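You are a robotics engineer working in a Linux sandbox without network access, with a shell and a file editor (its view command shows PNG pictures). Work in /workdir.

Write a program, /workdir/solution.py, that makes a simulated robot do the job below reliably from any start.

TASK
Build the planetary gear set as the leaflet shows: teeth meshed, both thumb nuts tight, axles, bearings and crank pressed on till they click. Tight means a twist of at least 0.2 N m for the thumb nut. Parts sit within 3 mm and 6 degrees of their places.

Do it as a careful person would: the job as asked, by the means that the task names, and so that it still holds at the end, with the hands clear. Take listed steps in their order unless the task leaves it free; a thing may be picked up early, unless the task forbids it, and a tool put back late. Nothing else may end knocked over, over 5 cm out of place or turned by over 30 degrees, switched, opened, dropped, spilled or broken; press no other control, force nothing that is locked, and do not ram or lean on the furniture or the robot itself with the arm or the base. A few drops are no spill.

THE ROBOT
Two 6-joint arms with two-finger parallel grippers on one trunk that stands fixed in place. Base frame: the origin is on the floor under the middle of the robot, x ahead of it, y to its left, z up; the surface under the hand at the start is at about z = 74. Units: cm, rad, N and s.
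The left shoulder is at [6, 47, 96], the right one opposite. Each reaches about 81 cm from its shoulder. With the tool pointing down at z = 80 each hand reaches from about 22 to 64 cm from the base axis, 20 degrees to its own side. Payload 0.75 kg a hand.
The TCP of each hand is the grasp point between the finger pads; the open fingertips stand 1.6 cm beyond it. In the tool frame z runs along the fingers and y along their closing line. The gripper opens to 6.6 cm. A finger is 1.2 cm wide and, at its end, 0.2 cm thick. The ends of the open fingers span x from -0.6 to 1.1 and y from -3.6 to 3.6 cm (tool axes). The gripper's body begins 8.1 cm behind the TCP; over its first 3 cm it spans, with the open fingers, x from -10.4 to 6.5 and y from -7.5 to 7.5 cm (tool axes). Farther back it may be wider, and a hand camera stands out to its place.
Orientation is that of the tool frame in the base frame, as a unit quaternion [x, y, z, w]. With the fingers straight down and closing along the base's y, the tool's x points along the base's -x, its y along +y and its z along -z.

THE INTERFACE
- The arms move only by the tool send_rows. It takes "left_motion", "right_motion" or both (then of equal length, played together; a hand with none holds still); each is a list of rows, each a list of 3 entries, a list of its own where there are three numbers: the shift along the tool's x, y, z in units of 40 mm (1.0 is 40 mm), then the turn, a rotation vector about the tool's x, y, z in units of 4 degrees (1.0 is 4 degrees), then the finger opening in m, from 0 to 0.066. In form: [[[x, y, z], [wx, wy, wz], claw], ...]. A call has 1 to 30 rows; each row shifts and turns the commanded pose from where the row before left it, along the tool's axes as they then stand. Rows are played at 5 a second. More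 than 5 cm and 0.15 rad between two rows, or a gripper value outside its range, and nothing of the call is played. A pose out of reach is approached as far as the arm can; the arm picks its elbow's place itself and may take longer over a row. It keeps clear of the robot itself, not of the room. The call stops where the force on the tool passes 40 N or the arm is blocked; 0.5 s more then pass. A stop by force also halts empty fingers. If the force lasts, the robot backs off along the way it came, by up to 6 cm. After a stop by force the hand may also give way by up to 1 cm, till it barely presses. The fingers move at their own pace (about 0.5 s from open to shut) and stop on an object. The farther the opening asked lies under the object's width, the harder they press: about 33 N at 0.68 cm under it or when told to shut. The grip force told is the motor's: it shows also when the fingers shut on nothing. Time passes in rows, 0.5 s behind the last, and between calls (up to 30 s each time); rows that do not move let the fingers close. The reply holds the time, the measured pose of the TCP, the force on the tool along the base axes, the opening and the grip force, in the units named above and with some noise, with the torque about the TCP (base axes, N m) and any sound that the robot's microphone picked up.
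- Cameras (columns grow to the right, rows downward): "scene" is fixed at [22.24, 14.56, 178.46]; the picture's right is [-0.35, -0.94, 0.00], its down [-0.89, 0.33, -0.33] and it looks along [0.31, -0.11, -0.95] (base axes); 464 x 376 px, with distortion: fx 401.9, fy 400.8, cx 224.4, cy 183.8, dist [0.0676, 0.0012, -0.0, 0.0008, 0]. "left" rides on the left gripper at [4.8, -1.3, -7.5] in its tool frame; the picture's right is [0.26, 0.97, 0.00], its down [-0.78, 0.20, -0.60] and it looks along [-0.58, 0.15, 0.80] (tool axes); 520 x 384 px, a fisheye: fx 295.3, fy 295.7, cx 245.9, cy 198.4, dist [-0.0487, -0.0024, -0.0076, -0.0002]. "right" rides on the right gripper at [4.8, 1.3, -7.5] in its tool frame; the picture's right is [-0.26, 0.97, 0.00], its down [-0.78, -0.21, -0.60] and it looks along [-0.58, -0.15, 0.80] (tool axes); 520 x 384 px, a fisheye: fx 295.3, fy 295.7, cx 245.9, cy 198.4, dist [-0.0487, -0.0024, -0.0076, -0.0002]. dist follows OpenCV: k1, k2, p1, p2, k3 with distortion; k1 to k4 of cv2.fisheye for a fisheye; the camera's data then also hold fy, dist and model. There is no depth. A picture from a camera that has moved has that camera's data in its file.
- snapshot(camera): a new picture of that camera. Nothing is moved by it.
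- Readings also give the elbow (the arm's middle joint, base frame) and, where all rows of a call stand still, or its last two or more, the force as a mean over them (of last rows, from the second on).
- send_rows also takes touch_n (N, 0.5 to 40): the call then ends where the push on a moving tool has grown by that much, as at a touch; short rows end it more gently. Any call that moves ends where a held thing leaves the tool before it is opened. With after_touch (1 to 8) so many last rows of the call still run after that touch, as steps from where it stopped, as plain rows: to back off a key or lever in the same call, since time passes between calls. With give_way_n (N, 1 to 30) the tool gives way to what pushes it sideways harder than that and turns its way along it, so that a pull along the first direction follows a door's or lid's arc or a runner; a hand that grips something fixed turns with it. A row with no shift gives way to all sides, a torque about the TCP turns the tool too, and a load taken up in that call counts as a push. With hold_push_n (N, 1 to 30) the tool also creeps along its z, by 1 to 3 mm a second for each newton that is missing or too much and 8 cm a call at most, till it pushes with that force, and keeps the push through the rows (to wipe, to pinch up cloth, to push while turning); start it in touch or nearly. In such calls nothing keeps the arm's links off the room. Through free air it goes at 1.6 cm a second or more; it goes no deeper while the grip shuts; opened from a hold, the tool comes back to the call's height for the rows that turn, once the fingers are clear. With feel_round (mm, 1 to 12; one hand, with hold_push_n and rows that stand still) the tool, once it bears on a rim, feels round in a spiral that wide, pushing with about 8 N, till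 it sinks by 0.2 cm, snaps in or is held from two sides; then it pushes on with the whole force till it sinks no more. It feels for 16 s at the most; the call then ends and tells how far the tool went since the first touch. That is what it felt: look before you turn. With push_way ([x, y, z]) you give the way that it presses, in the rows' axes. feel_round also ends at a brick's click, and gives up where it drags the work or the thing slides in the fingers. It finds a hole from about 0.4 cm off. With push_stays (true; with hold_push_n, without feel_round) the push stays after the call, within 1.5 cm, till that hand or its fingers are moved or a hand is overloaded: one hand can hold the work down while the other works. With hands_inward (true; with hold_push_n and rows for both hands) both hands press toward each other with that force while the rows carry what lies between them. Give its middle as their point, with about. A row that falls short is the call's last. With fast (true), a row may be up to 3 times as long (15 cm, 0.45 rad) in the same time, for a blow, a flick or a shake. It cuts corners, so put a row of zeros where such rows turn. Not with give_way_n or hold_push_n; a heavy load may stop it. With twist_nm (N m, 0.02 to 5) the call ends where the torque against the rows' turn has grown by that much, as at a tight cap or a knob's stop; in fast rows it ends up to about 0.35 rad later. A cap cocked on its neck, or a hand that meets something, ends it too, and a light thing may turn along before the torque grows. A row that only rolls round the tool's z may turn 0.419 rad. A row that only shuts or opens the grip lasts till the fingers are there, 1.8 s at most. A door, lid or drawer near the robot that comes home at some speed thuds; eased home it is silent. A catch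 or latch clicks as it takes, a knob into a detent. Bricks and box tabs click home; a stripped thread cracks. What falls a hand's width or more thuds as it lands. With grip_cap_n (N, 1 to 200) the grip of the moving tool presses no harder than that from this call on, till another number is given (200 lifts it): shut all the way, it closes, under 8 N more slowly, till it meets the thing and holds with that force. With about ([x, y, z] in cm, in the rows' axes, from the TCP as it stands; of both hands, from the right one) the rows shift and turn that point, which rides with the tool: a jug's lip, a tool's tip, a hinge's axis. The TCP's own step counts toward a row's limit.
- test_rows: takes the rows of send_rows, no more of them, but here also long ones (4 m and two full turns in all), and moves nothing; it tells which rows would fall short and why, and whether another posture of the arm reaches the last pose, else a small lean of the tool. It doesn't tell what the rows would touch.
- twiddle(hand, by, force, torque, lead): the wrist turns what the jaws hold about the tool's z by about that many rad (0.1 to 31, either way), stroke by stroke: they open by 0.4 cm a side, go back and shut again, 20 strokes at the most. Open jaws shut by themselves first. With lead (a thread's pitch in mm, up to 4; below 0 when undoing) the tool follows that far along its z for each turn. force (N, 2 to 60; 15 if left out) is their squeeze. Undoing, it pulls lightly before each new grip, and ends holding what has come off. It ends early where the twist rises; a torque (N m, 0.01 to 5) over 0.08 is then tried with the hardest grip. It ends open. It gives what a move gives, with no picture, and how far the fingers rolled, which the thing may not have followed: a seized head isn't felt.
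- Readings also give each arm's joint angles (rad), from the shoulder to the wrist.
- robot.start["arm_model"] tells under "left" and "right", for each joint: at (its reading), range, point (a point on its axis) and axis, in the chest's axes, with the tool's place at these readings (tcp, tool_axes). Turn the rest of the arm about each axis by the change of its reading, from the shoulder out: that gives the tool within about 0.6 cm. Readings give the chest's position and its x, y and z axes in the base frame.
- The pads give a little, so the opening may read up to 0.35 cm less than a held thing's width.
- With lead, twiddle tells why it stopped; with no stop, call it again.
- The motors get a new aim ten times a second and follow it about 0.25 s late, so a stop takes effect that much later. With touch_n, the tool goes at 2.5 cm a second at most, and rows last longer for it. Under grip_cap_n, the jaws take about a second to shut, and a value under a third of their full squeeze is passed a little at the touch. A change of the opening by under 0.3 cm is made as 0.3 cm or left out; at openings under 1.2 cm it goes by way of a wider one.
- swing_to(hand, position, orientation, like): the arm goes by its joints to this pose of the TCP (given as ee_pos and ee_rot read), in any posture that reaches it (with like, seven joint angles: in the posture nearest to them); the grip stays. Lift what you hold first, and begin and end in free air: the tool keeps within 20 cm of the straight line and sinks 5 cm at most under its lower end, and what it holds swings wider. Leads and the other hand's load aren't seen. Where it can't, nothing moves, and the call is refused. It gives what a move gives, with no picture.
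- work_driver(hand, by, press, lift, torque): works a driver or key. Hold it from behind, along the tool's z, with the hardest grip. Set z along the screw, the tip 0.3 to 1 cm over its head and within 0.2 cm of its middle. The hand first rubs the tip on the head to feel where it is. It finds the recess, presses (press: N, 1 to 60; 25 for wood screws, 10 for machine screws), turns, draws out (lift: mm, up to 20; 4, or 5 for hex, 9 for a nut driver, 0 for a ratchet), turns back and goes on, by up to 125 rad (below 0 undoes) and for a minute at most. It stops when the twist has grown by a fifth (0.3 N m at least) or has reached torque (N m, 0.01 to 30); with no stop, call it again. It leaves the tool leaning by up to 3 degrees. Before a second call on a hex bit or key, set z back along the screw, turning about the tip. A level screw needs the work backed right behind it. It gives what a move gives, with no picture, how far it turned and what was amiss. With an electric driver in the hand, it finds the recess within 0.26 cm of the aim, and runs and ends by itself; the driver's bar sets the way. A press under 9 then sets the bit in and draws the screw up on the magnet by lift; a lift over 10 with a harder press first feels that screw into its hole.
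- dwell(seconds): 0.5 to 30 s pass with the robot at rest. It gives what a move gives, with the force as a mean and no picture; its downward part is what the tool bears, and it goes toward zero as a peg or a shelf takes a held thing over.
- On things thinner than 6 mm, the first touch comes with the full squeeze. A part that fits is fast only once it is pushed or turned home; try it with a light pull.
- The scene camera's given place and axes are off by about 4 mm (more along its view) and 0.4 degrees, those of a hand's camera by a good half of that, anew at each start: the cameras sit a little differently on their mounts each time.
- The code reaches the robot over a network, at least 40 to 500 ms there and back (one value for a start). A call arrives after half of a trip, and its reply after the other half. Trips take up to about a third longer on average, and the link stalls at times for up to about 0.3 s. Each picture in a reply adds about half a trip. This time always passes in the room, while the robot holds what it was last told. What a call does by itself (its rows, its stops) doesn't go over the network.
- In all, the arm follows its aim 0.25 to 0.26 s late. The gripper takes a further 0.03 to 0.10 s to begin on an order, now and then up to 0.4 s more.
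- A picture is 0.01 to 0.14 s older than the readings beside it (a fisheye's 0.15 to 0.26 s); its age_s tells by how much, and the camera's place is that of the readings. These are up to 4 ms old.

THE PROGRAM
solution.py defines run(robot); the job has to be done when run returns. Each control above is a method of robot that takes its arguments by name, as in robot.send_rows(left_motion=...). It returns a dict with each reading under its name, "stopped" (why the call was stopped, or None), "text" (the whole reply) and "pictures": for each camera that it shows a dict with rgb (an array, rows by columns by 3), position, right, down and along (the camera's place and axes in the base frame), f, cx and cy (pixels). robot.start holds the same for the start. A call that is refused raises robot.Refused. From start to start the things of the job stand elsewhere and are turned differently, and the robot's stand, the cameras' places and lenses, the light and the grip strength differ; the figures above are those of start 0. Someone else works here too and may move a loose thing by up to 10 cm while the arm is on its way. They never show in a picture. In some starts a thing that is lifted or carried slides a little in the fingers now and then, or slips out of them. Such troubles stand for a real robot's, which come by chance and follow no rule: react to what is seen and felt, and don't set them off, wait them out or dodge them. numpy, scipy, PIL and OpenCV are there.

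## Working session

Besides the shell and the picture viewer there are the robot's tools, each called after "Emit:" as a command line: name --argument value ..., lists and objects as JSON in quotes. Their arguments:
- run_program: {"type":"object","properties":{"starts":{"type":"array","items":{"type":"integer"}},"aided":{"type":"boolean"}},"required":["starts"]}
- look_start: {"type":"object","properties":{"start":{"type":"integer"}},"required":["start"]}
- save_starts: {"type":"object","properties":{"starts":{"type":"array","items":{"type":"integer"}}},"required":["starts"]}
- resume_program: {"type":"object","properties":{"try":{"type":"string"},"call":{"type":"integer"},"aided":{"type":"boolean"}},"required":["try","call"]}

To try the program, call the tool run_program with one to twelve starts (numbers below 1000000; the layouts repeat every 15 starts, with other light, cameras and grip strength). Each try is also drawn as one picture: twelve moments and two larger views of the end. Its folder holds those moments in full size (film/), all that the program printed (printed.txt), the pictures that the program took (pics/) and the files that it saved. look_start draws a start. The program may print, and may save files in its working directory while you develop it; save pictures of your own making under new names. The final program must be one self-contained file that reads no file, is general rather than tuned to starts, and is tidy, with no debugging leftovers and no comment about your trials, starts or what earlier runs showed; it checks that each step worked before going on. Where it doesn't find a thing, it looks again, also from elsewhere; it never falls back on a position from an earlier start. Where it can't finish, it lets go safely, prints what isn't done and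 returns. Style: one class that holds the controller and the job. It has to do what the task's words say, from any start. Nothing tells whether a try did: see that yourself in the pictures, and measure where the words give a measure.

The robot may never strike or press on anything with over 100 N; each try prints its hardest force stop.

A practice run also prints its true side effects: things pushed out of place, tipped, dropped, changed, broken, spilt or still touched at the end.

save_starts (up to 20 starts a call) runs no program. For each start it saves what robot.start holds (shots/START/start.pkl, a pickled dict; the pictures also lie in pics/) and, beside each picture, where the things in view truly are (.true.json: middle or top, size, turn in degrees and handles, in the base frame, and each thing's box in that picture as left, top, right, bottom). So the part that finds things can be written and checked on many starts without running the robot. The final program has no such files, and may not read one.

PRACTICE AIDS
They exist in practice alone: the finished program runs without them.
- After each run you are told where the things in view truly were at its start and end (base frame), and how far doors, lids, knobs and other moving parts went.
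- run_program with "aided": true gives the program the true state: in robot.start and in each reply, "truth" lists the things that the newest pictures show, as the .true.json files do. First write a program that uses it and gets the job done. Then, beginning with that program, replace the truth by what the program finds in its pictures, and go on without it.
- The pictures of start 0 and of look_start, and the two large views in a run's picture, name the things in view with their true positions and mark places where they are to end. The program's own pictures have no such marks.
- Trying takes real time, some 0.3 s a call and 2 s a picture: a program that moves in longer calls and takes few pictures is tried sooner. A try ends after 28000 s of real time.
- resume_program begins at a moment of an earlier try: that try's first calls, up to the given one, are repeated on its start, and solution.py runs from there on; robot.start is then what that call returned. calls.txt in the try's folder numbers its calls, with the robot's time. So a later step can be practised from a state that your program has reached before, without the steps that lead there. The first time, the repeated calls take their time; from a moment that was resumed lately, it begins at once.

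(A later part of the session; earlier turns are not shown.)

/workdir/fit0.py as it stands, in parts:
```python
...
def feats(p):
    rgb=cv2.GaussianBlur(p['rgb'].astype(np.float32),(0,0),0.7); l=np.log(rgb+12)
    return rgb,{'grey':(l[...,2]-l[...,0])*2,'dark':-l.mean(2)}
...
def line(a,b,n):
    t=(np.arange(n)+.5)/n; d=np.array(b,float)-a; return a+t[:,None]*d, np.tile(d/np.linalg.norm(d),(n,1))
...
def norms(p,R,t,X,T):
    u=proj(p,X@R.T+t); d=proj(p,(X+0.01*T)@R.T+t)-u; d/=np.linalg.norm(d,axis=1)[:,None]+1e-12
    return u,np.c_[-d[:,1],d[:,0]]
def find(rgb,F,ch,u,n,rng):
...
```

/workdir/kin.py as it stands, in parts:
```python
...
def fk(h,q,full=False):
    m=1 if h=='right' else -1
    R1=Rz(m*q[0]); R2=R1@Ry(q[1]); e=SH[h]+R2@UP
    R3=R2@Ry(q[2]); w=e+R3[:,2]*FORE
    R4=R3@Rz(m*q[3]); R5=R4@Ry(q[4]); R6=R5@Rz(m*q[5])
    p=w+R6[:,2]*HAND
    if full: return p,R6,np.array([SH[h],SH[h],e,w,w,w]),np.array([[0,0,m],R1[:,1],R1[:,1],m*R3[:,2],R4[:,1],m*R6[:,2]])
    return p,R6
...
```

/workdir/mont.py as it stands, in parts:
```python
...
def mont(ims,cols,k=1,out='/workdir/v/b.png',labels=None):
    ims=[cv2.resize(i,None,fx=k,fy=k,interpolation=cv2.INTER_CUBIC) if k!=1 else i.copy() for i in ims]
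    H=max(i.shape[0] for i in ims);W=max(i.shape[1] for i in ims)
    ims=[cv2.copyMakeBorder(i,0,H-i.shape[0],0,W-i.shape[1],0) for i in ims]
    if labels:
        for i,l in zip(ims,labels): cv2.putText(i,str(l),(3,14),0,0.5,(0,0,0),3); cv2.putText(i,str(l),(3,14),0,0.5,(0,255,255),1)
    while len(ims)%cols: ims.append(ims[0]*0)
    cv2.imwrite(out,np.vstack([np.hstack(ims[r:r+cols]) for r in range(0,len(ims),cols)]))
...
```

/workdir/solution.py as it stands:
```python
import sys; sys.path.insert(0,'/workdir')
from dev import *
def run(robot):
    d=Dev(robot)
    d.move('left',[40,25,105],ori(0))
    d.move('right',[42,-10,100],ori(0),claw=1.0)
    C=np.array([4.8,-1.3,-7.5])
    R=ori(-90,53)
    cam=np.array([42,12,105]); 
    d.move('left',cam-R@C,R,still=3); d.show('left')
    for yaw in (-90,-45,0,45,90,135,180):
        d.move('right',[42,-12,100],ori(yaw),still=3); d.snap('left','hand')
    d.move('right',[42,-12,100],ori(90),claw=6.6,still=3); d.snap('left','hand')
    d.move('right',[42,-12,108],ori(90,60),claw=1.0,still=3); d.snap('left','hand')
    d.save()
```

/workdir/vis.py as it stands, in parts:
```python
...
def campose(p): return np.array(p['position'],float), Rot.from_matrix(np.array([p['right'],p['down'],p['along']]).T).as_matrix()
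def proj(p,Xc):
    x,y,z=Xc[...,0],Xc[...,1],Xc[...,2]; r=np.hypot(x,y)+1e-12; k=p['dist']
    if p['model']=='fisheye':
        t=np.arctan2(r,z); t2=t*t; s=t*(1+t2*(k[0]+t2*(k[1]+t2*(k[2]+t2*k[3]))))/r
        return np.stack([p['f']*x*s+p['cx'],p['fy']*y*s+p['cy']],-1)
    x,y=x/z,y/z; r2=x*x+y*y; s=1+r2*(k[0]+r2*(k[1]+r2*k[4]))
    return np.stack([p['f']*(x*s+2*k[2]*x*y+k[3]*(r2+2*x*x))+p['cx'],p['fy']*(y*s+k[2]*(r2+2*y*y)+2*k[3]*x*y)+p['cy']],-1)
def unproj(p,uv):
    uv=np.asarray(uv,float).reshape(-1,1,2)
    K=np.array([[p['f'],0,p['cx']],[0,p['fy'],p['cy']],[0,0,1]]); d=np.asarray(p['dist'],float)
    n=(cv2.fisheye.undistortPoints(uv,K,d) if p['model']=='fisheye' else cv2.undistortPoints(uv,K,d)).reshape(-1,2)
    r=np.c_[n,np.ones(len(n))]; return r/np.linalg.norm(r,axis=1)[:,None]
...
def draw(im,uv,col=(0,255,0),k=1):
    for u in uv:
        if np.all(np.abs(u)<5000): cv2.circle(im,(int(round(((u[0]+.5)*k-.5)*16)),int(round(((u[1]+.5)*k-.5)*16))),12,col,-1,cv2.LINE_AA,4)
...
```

View /workdir/v/b.png

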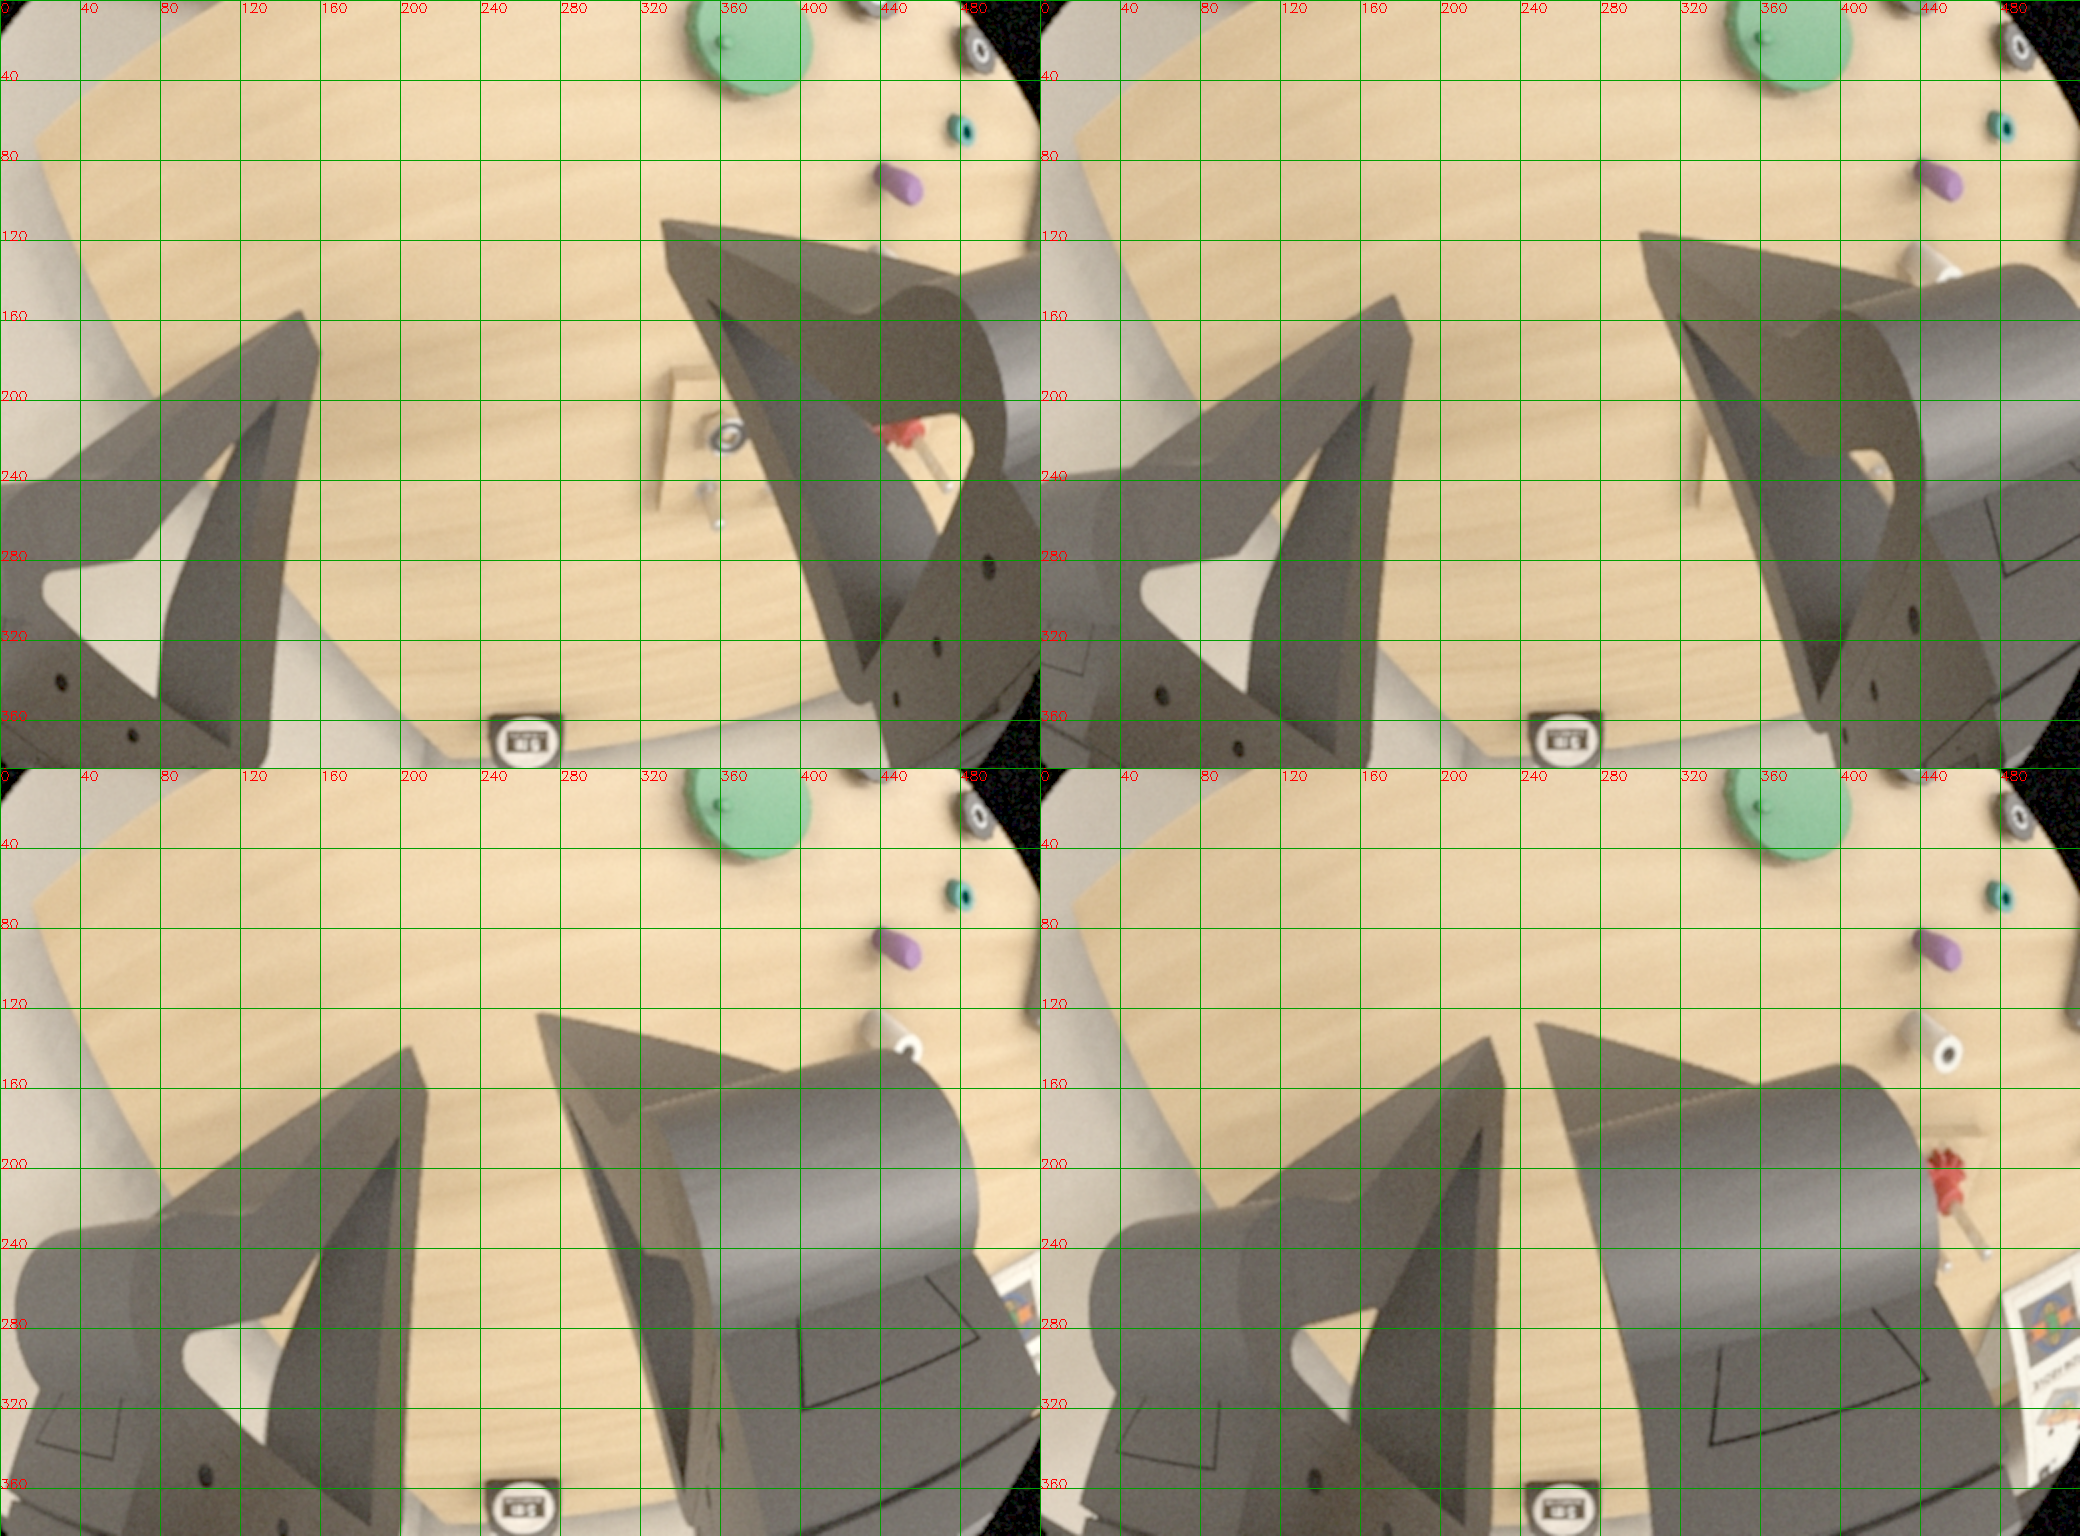

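```bash
cd /workdir && cat > fing.py <<'E'
from fit0 import *
from scipy.optimize import least_squares
def mount(h):
    m=1 if h=='right' else -1
    R=Rot.from_rotvec([-0.4485,-0.583,1.7585]).as_matrix()
    if m<0: R=np.diag([1,-1,1.])@R@np.diag([-1,1,1.])
    return np.array([4.8,1.3*m,-7.5]),R
def model(par,w,m):
    xa,xb,zt,y0,xa2,ya2,xb2,yb2,yb3,th=par; out=[]
    for s in (1,-1):
        P=lambda x,y,z: np.array([x,s*(w/2+y),z])
        near=s*m>0
        A,B,A2=P(xa,y0,zt),P(xb,y0,zt),P(xa2,ya2,zt-3)
        segs=[(P(xb2,yb2,zt-2),P(xb,y0+th,zt),12)] if near else ([(P(xb2,yb3,zt-2),B,12)] if w>3 else [])
        if not near or w>3: segs+=[(B,A,6),(A,A2,14)]
        for a,b,n in segs:
            X,T=line(a+(b-a)*0.12,b+(a-b)*0.12,n); out.append((X,T*(1 if s<0 else -1)))
    return np.vstack([o[0] for o in out]),np.vstack([o[1] for o in out])
if __name__=='__main__':
    S=[]
    for run in ['007_start2','007_start17','004_start0']:
        L=pickle.load(open(f'runs/{run}/log.pkl','rb'))
        for h in ('right','left'):
            V=[(r['pictures'][h],c[h+'_gripper_width']) for n,r,c in L if n==f'snap:{h}:claw' and c[h+'_gripper_width']>0.5]
            if V and run[:3]!='004': S.append((h,V))
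    p,w=S[0][1][0]; t,R=mount('right')
    for uv in [(150,155),(160,176),(331,109),(334,134)]:
        r=R@unproj(p,uv)[0]; y=(-1 if uv[0]<250 else 1)*3.3; print(t+r*(y-t[1])/r[1])
    x=np.r_[-0.3,0.7,1.3,0.03,-1.6,0.3,1.1,0.9,0.2,0.05,np.zeros(3*len(S))]
    for rng in (12,8,5,3,2,2):
        obs=[]
        for k,(h,V) in enumerate(S):
            t,R=mount(h); t=t+x[10+3*k:13+3*k]; m=1 if h=='right' else -1
            for p,w in V:
                X,T=model(x[:10],w,m); u,n=norms(p,R.T,-t@R,X,T); rgb,F=feats(p)
                off,ok=find(rgb,F,np.array(['dark']*len(u)),u,n,rng); obs.append((k,h,p,w,u+off[:,None]*n,n,ok))
        def res(x):
            o=[]
            for k,h,p,w,tg,n,ok in obs:
                t,R=mount(h); t=t+x[10+3*k:13+3*k]; X,T=model(x[:10],w,1 if h=='right' else -1)
                o.append((((proj(p,(X-t)@R)-tg)*n).sum(1))[ok])
            return np.r_[np.concatenate(o),x[10:]*0.5]
        s=least_squares(res,x,loss='cauchy',f_scale=rng*0.2); x=s.x; print(rng,len(s.fun),np.median(np.abs(s.fun)).round(3),x[:10].round(3).tolist())
    print(x[10:].reshape(-1,3))
    ims=[]
    for k,h,p,w,tg,n,ok in obs[::4]:
        t,R=mount(h); t=t+x[10+3*k:13+3*k]; X,T=model(x[:10],w,1 if h=='right' else -1); im=bgr(p); draw(im,proj(p,(X-t)@R)); ims.append(im[80:280,90:430])
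    mont(ims,4,1.3)
E
python3 fing.py
```

```text
[ 1.03 -3.3   1.61]
[ 0.08 -3.3   1.62]
[0.99 3.3  1.87]
[-0.02  3.3   1.95]
12 238 0.925 [-0.6, 0.768, 0.515, -0.279, -0.306, 0.143, 1.497, -0.913, 0.152, -0.059]
8 370 0.487 [-0.269, 0.478, 0.081, -0.406, 0.279, -0.081, 1.041, -1.476, 4.424, -1.227]
5 316 0.261 [-0.174, 1.837, -0.101, -0.389, 0.452, -0.116, 1.52, -1.483, -19.465, -0.49]
3 348 0.253 [-0.133, 2.042, -0.126, -0.387, 0.532, -0.137, 1.535, -1.405, -35.63, -0.522]
2 324 0.237 [-0.042, 2.186, -0.192, -0.391, 0.604, -0.131, 1.458, -1.403, -29.491, -0.547]
2 328 0.236 [-0.048, 2.579, -0.16, -0.389, 0.606, -0.133, 1.31, -1.392, -18.212, -0.555]
[[ 1.12 -0.42 -1.17]
 [ 0.09  0.57 -0.16]
 [-0.31 -0.42  0.82]
 [-0.21  0.62  0.12]]
```

View /workdir/v/b.png

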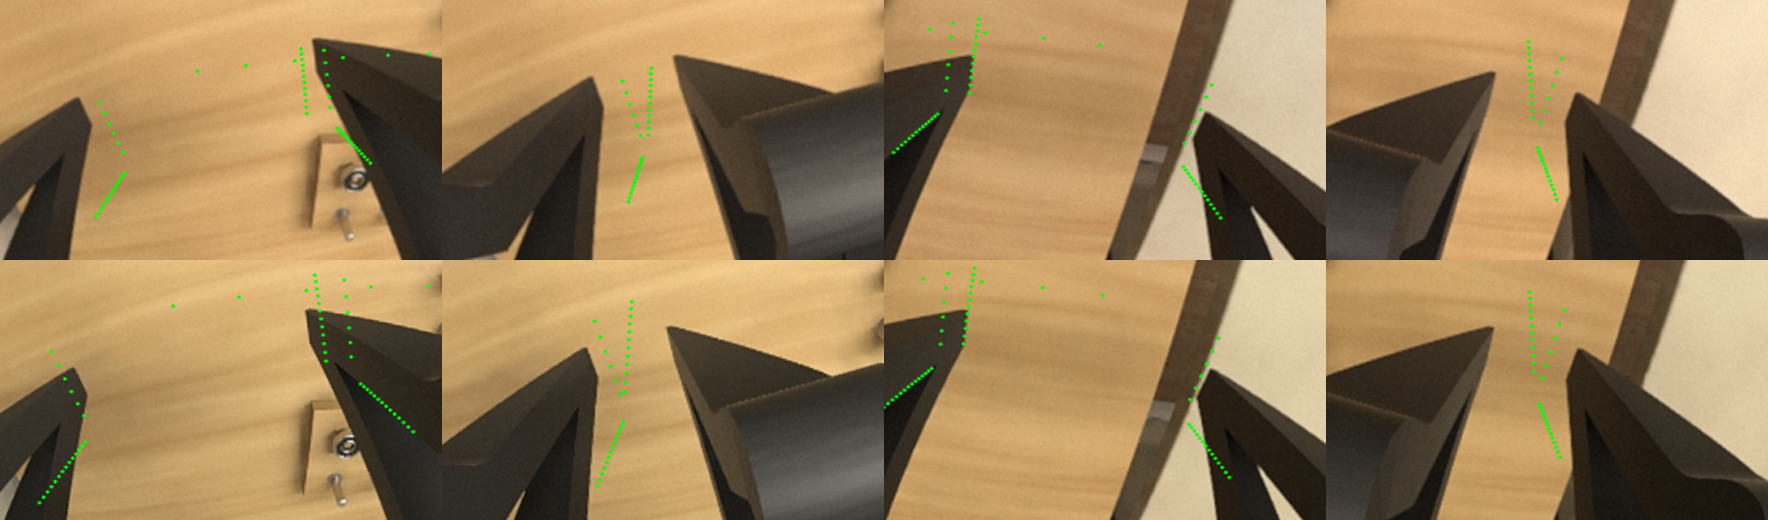

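```bash
cd /workdir && sed -i 's/T\*(1 if s<0 else -1)/T*(1 if s>0 else -1)/; s/x=np.r_\[-0.3,0.7,1.3,0.03,-1.6,0.3,1.1,0.9,0.2,0.05,/x=np.r_[0.0,1.0,1.7,0.0,-1.3,0.3,1.4,0.95,0.2,0.03,/' fing.py && python3 fing.py
```

```text
[ 1.03 -3.3   1.61]
[ 0.08 -3.3   1.62]
[0.99 3.3  1.87]
[-0.02  3.3   1.95]
12 1616 0.164 [-0.221, 0.78, 1.606, -0.006, -1.286, 0.298, 1.236, 0.984, 0.565, 0.207]
8 1676 0.12 [-0.201, 0.804, 1.607, -0.008, -1.276, 0.294, 1.197, 1.049, 0.993, 0.155]
5 1670 0.113 [-0.202, 0.812, 1.609, -0.007, -1.273, 0.293, 1.183, 1.076, 1.087, 0.137]
3 1664 0.115 [-0.202, 0.816, 1.612, -0.007, -1.273, 0.293, 1.18, 1.083, 1.088, 0.13]
2 1660 0.114 [-0.201, 0.819, 1.616, -0.008, -1.275, 0.294, 1.179, 1.088, 1.094, 0.127]
2 1660 0.114 [-0.201, 0.819, 1.616, -0.008, -1.275, 0.294, 1.18, 1.086, 1.092, 0.128]
[[-0.21  0.07 -0.13]
 [ 0.24 -0.03 -0.04]
 [ 0.04  0.31 -0.11]
 [-0.06  0.05  0.32]]
```

View /workdir/v/b.png

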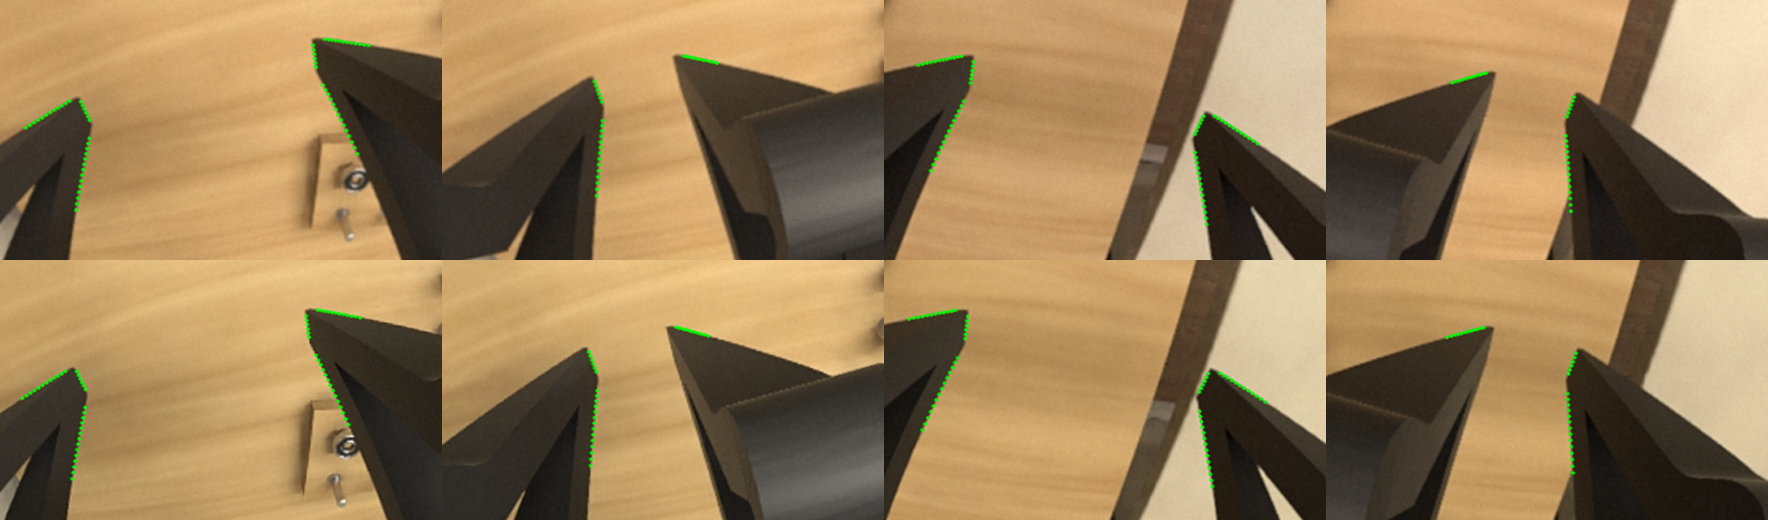

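```bash
cd /workdir
mkdir -p src && cat > src/a_head.py <<'E'
"""Builds the planetary gear set of the leaflet with two soft arms and their cameras.

Lengths are in cm, poses are 4 x 4 matrices in the base frame unless a name says otherwise.
"""
import cv2
import numpy as np
from scipy.optimize import least_squares
from scipy.spatial.transform import Rotation

TABLE = 74.0
UP = np.array([0.0, 0.0, 1.0])
SHOULDER = {"left": np.array([6.0, 47.0, 96.0]), "right": np.array([6.0, -47.0, 96.0])}
MIRROR = {"left": -1, "right": 1}
JOINT_LOW = np.array([-3.05, -1.81, 0.04, -3.05, -1.83, -3.05])
JOINT_HIGH = np.array([3.05, 1.22, 3.10, 3.05, 2.19, 3.05])
# Half the range of commands over which friction keeps each joint still (rad).
DEAD_BAND = np.array([2.5, 14.0, 10.0, 6.0, 7.0, 5.5]) * 1e-3
# The middle of the fingers' ends in the tool frame, and their widest opening.
TIPS = np.array([0.3, 0.0, 1.6])
OPEN = 6.6


# ---------------------------------------------------------------- geometry

def rot_z(angle):
    c, s = np.cos(angle), np.sin(angle)
    return np.array([[c, -s, 0.0], [s, c, 0.0], [0.0, 0.0, 1.0]])


def rot_y(angle):
    c, s = np.cos(angle), np.sin(angle)
    return np.array([[c, 0.0, s], [0.0, 1.0, 0.0], [-s, 0.0, c]])


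def turn(vector):
    return Rotation.from_rotvec(vector).as_matrix()


def turn_vector(matrix):
    return Rotation.from_matrix(matrix).as_rotvec()


def pose(place, axes=None):
    out = np.eye(4)
    out[:3, 3] = place
    if axes is not None:
        out[:3, :3] = axes
    return out


def upright(x, y, z=TABLE, yaw=0.0):
    return pose([x, y, z], rot_z(yaw))


def inverse(frame):
    return pose(-frame[:3, 3] @ frame[:3, :3], frame[:3, :3].T)


def apply(frame, points):
    return np.asarray(points) @ frame[:3, :3].T + frame[:3, 3]


def shifted(frame, by):
    return pose(frame[:3, 3] + by, frame[:3, :3])


def raised(frame, height):
    return shifted(frame, height * UP)


def difference(goal, frame):
    """The shift and the turn, along the base's axes, that take frame to goal."""
    return np.r_[goal[:3, 3] - frame[:3, 3], turn_vector(goal[:3, :3] @ frame[:3, :3].T)]


def moved(frame, step):
    return pose(frame[:3, 3] + step[:3], turn(step[3:]) @ frame[:3, :3])


def yaw_of(frame):
    return np.arctan2(frame[1, 0] - frame[0, 1], frame[0, 0] + frame[1, 1])


def lean_of(frame):
    """The angle between a frame's z and the vertical, in degrees."""
    return np.degrees(np.arccos(np.clip(frame[2, 2], -1, 1)))


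def wrap(angle, period=2 * np.pi):
    return (angle + period / 2) % period - period / 2


def heading(angle):
    return np.array([np.cos(angle), np.sin(angle), 0.0])


def apart(a, b):
    """The level distance of two places."""
    return np.linalg.norm(np.asarray(a)[..., :2] - np.asarray(b)[..., :2], axis=-1)


def hand_pose(tips, azimuth, tilt=0.0):
    """The tool with its fingertips at a place, facing the azimuth and pointing ahead by the tilt."""
    axes = rot_z(azimuth) @ rot_y(np.pi - tilt)
    return pose(np.asarray(tips) - axes @ TIPS, axes)


def bearing(hand, place):
    x, y = np.asarray(place)[:2] - SHOULDER[hand][:2]
    return np.arctan2(y, x)


def arm_pose(hand, joints):
    m = MIRROR[hand]
    waist = rot_z(m * joints[0])
    forearm = waist @ rot_y(joints[1] + joints[2])
    wrist = SHOULDER[hand] + waist @ rot_y(joints[1]) @ [5.955, 0.0, 30.0] + 30.0 * forearm[:, 2]
    axes = forearm @ rot_z(m * joints[3]) @ rot_y(joints[4]) @ rot_z(m * joints[5])
    return pose(wrist + 19.98 * axes[:, 2], axes)


def arm_joints(hand, tool):
    """The joints that reach a pose with elbow up and wrist bent down, or None."""
    m = MIRROR[hand]
    wrist = tool[:3, 3] - 19.98 * tool[:3, 2] - SHOULDER[hand]
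    upper, crook = np.hypot(5.955, 30.0), np.arctan2(5.955, 30.0)
    cosine = (wrist @ wrist - upper ** 2 - 30.0 ** 2) / (2 * upper * 30.0)
    if abs(cosine) > 1:
        return None
    elbow, waist = np.arccos(cosine), np.arctan2(wrist[1], wrist[0])
    pitch = (np.arctan2(np.hypot(wrist[0], wrist[1]), wrist[2])
             - np.arctan2(30.0 * np.sin(elbow), upper + 30.0 * cosine))
    rest = (rot_z(waist) @ rot_y(pitch + elbow)).T @ tool[:3, :3]
    return np.array([m * waist, pitch - crook, elbow + crook, m * np.arctan2(rest[1, 2], rest[0, 2]),
                     np.arccos(np.clip(rest[2, 2], -1, 1)), m * np.arctan2(rest[2, 1], -rest[2, 0])])


def within_reach(hand, tool):
    """Whether a pose lies well inside the arm's reach and away from its straight postures."""
    joints = arm_joints(hand, tool)
    return (joints is not None and joints[2] > 0.72 and joints[4] > 0.3 and abs(joints[3]) < 1.5
            and np.all(joints > JOINT_LOW + 0.25) and np.all(joints < JOINT_HIGH - [.2, .12, .2, .2, .2, .25]))


E
python3 - <<'E'
import sys; sys.path.insert(0,'/workdir/src')
from a_head import *
import kin
rng=np.random.default_rng(0)
for h in SHOULDER:
    for _ in range(3):
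        q=np.array([0.5,0.6,1.3,0.2,1.0,0.4])+rng.normal(size=6)*0.2
        T=arm_pose(h,q); p,R=kin.fk(h,q); print(np.abs(T[:3,3]-p).max(),np.abs(arm_joints(h,T)-q).max())
print(hand_pose([50,0,80],0,0.3).round(2))
for d in (50,54,56,57,58,59):
    print(d,[ (None if (q:=arm_joints('right',hand_pose([6+d,-47,z],0))) is None else q[[1,2,4]].round(2).tolist()) for z in (74.3,80,88)])
E
```

```text
7.105427357601002e-15 1.1102230246251565e-16
7.105427357601002e-15 4.440892098500626e-16
0.0 2.220446049250313e-16
1.4210854715202004e-14 4.440892098500626e-16
3.552713678800501e-15 6.661338147750939e-16
1.4210854715202004e-14 2.220446049250313e-16
[[-0.96  0.    0.3  49.81]
 [ 0.    1.    0.    0.  ]
 [-0.3   0.   -0.96 81.62]
 [ 0.    0.    0.    1.  ]]
50 [[0.79, 1.38, 0.97], [0.69, 1.36, 1.09], [0.58, 1.27, 1.29]]
54 [[0.92, 1.12, 1.1], [0.83, 1.09, 1.22], [0.74, 0.98, 1.42]]
56 [[1.0, 0.95, 1.19], [0.91, 0.93, 1.3], [0.84, 0.79, 1.51]]
57 [[1.05, 0.86, 1.23], [0.96, 0.83, 1.35], [0.91, 0.67, 1.56]]
58 [[1.1, 0.75, 1.29], [1.02, 0.71, 1.4], [0.99, 0.51, 1.64]]
59 [[1.17, 0.61, 1.36], [1.1, 0.56, 1.48], None]
```

```bash
cd /workdir && python3 - <<'E'
import pickle,numpy as np,json,glob,cv2
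from vis import *
np.set_printoptions(precision=2,suppress=True,linewidth=200)
rows={}
def add(k,v): rows.setdefault(k,[]).append(v)
for d in sorted(glob.glob('shots/*')):
    s=pickle.load(open(d+'/start.pkl','rb')); p=s['pictures']['scene']
    if p['rgb'].mean()<5: continue
    th=json.load(open(d+'/pics/000_scene.true.json'))['things']
    o,R=campose(p); im=p['rgb'].astype(np.float32)
    def at(X):
        u=proj(p,(np.array(X)-o)@R).reshape(1,-1,2).astype(np.float32); return cv2.remap(im,u,None,cv2.INTER_LINEAR)[0]
    g=np.stack(np.meshgrid(np.arange(45,72,1.),np.arange(-40,40,1.),[74.]),-1).reshape(-1,3)
    c=at(g); c=c[c[:,0]>1.3*c[:,2]]; wood=np.median(c,0); add('woodrgb',wood)
    L=lambda c: np.log(c+12)
    add('wood',np.r_[L(wood)[1]-L(wood)[0],L(wood)[2]-L(wood)[0],0])
    for t in th:
        x,y,z=t['centre']; n=t['name']; a=np.arange(16)*np.pi/8; e=np.c_[np.cos(a),np.sin(a),0*a]
        if n=='gear set base': X=[x,y,75.4]+5.5*e
        elif n=='ring gear': X=[x,y,75.4]+6.1*e
        elif n=='planet gear': X=[x,y,75]+1.1*e
        elif n=='sun gear': X=[x,y,76.5]+1.1*e
        elif n=='bridge bar': ya=np.radians(t['yaw']); X=[x,y,75]+np.linspace(-7,7,16)[:,None]*[np.cos(ya),np.sin(ya),0]
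        else: continue
        c=L(np.median(at(X),0))-L(wood); add(n,[c[1]-c[0],c[2]-c[0],c.mean()])
for k,v in rows.items(): print(k,np.percentile(v,[8,50,92],axis=0).T.round(2).tolist())
# close views
for f,pts in [('096',dict(wood=(300,330),sleeve=(362,275),sleevetop=(372,241),collar=(466,352),red=(312,160),plate=(60,255),finger=(130,200),rack=(280,185))),('111',dict(wood=(300,330),crank=(345,250),crankside=(330,290),knob=(198,328),knobside=(212,338),collar=(232,198),nut=(118,352),nutring=(104,366))),('135',dict(wood=(400,300),hub=(268,308),gear=(275,332),teeth=(250,330),ringtop=(330,152),ringside=(340,167))),('144',dict(wood=(250,220),bar=(200,300),barside=(200,322)))]:
    im=cv2.rotate(cv2.imread(glob.glob(f'runs/004_start0/pics/{f}*.png')[0]),cv2.ROTATE_180)[...,::-1].astype(np.float32); im=cv2.blur(im,(3,3))
    w=np.log(im[pts['wood'][1],pts['wood'][0]]+12)
    for k,(x,y) in pts.items(): c=np.log(im[y,x]+12)-w; print(f,k,im[y,x].round(0),np.array([c[1]-c[0],c[2]-c[0],c.mean()]))
E
```

```text
woodrgb [[155.06, 175.11, 201.17], [118.56, 134.47, 157.12], [75.47, 88.1, 105.24]]
wood [[-0.27, -0.25, -0.2], [-0.67, -0.62, -0.55], [0.0, 0.0, 0.0]]
gear set base [[0.18, 0.19, 0.2], [0.47, 0.49, 0.5], [-0.31, -0.27, -0.24]]
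planet gear [[-0.04, -0.01, 0.02], [-0.92, -0.62, -0.39], [-0.42, -0.22, -0.09]]
ring gear [[0.27, 0.51, 0.64], [0.78, 1.18, 1.44], [-0.52, -0.23, -0.17]]
sun gear [[-0.94, -0.83, -0.54], [-0.78, -0.72, -0.44], [-0.86, -0.81, -0.63]]
bridge bar [[-0.43, -0.41, -0.33], [-1.13, -1.04, -0.76], [-0.27, -0.24, -0.15]]
096 wood [254. 216. 152.] [0. 0. 0.]
096 sleeve [237. 202. 169.] [ 0.    0.16 -0.01]
096 sleevetop [236. 210. 180.] [0.04 0.23 0.02]
096 collar [ 71. 169. 158.] [ 0.94  1.2  -0.46]
096 red [174.  33.  23.] [-1.27 -1.2  -1.18]
096 plate [183. 168. 155.] [ 0.07  0.33 -0.18]
096 finger [53. 42. 30.] [-0.03  0.05 -1.4 ]
096 rack [235. 179. 119.] [-0.1  -0.16 -0.16]
111 wood [245. 196. 134.] [0. 0. 0.]
111 crank [ 58. 129.  72.] [ 0.91  0.75 -0.75]
111 crankside [ 84. 127.  69.] [ 0.58  0.39 -0.66]
111 knob [175. 115. 172.] [-0.17  0.55 -0.19]
111 knobside [115.  66.  87.] [-0.27  0.31 -0.69]
111 collar [48. 93. 79.] [ 0.77  0.99 -0.87]
111 nut [121. 110. 101.] [ 0.13  0.4  -0.48]
111 nutring [104.  84.  67.] [ 0.03  0.19 -0.73]
135 wood [249. 222. 161.] [0. 0. 0.]
135 hub [246. 229. 102.] [ 0.04 -0.4  -0.13]
135 gear [248. 217.  88.] [-0.02 -0.54 -0.19]
135 teeth [251. 222.  86.] [-0.01 -0.57 -0.19]
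135 ringtop [ 58. 116. 190.] [ 0.72  1.48 -0.59]
135 ringside [ 43.  75. 125.] [ 0.57  1.33 -0.93]
144 wood [224. 177. 117.] [0. 0. 0.]
144 bar [239. 117.  32.] [-0.44 -1.13 -0.46]
144 barside [180.  80.  19.] [-0.51 -1.23 -0.79]
```

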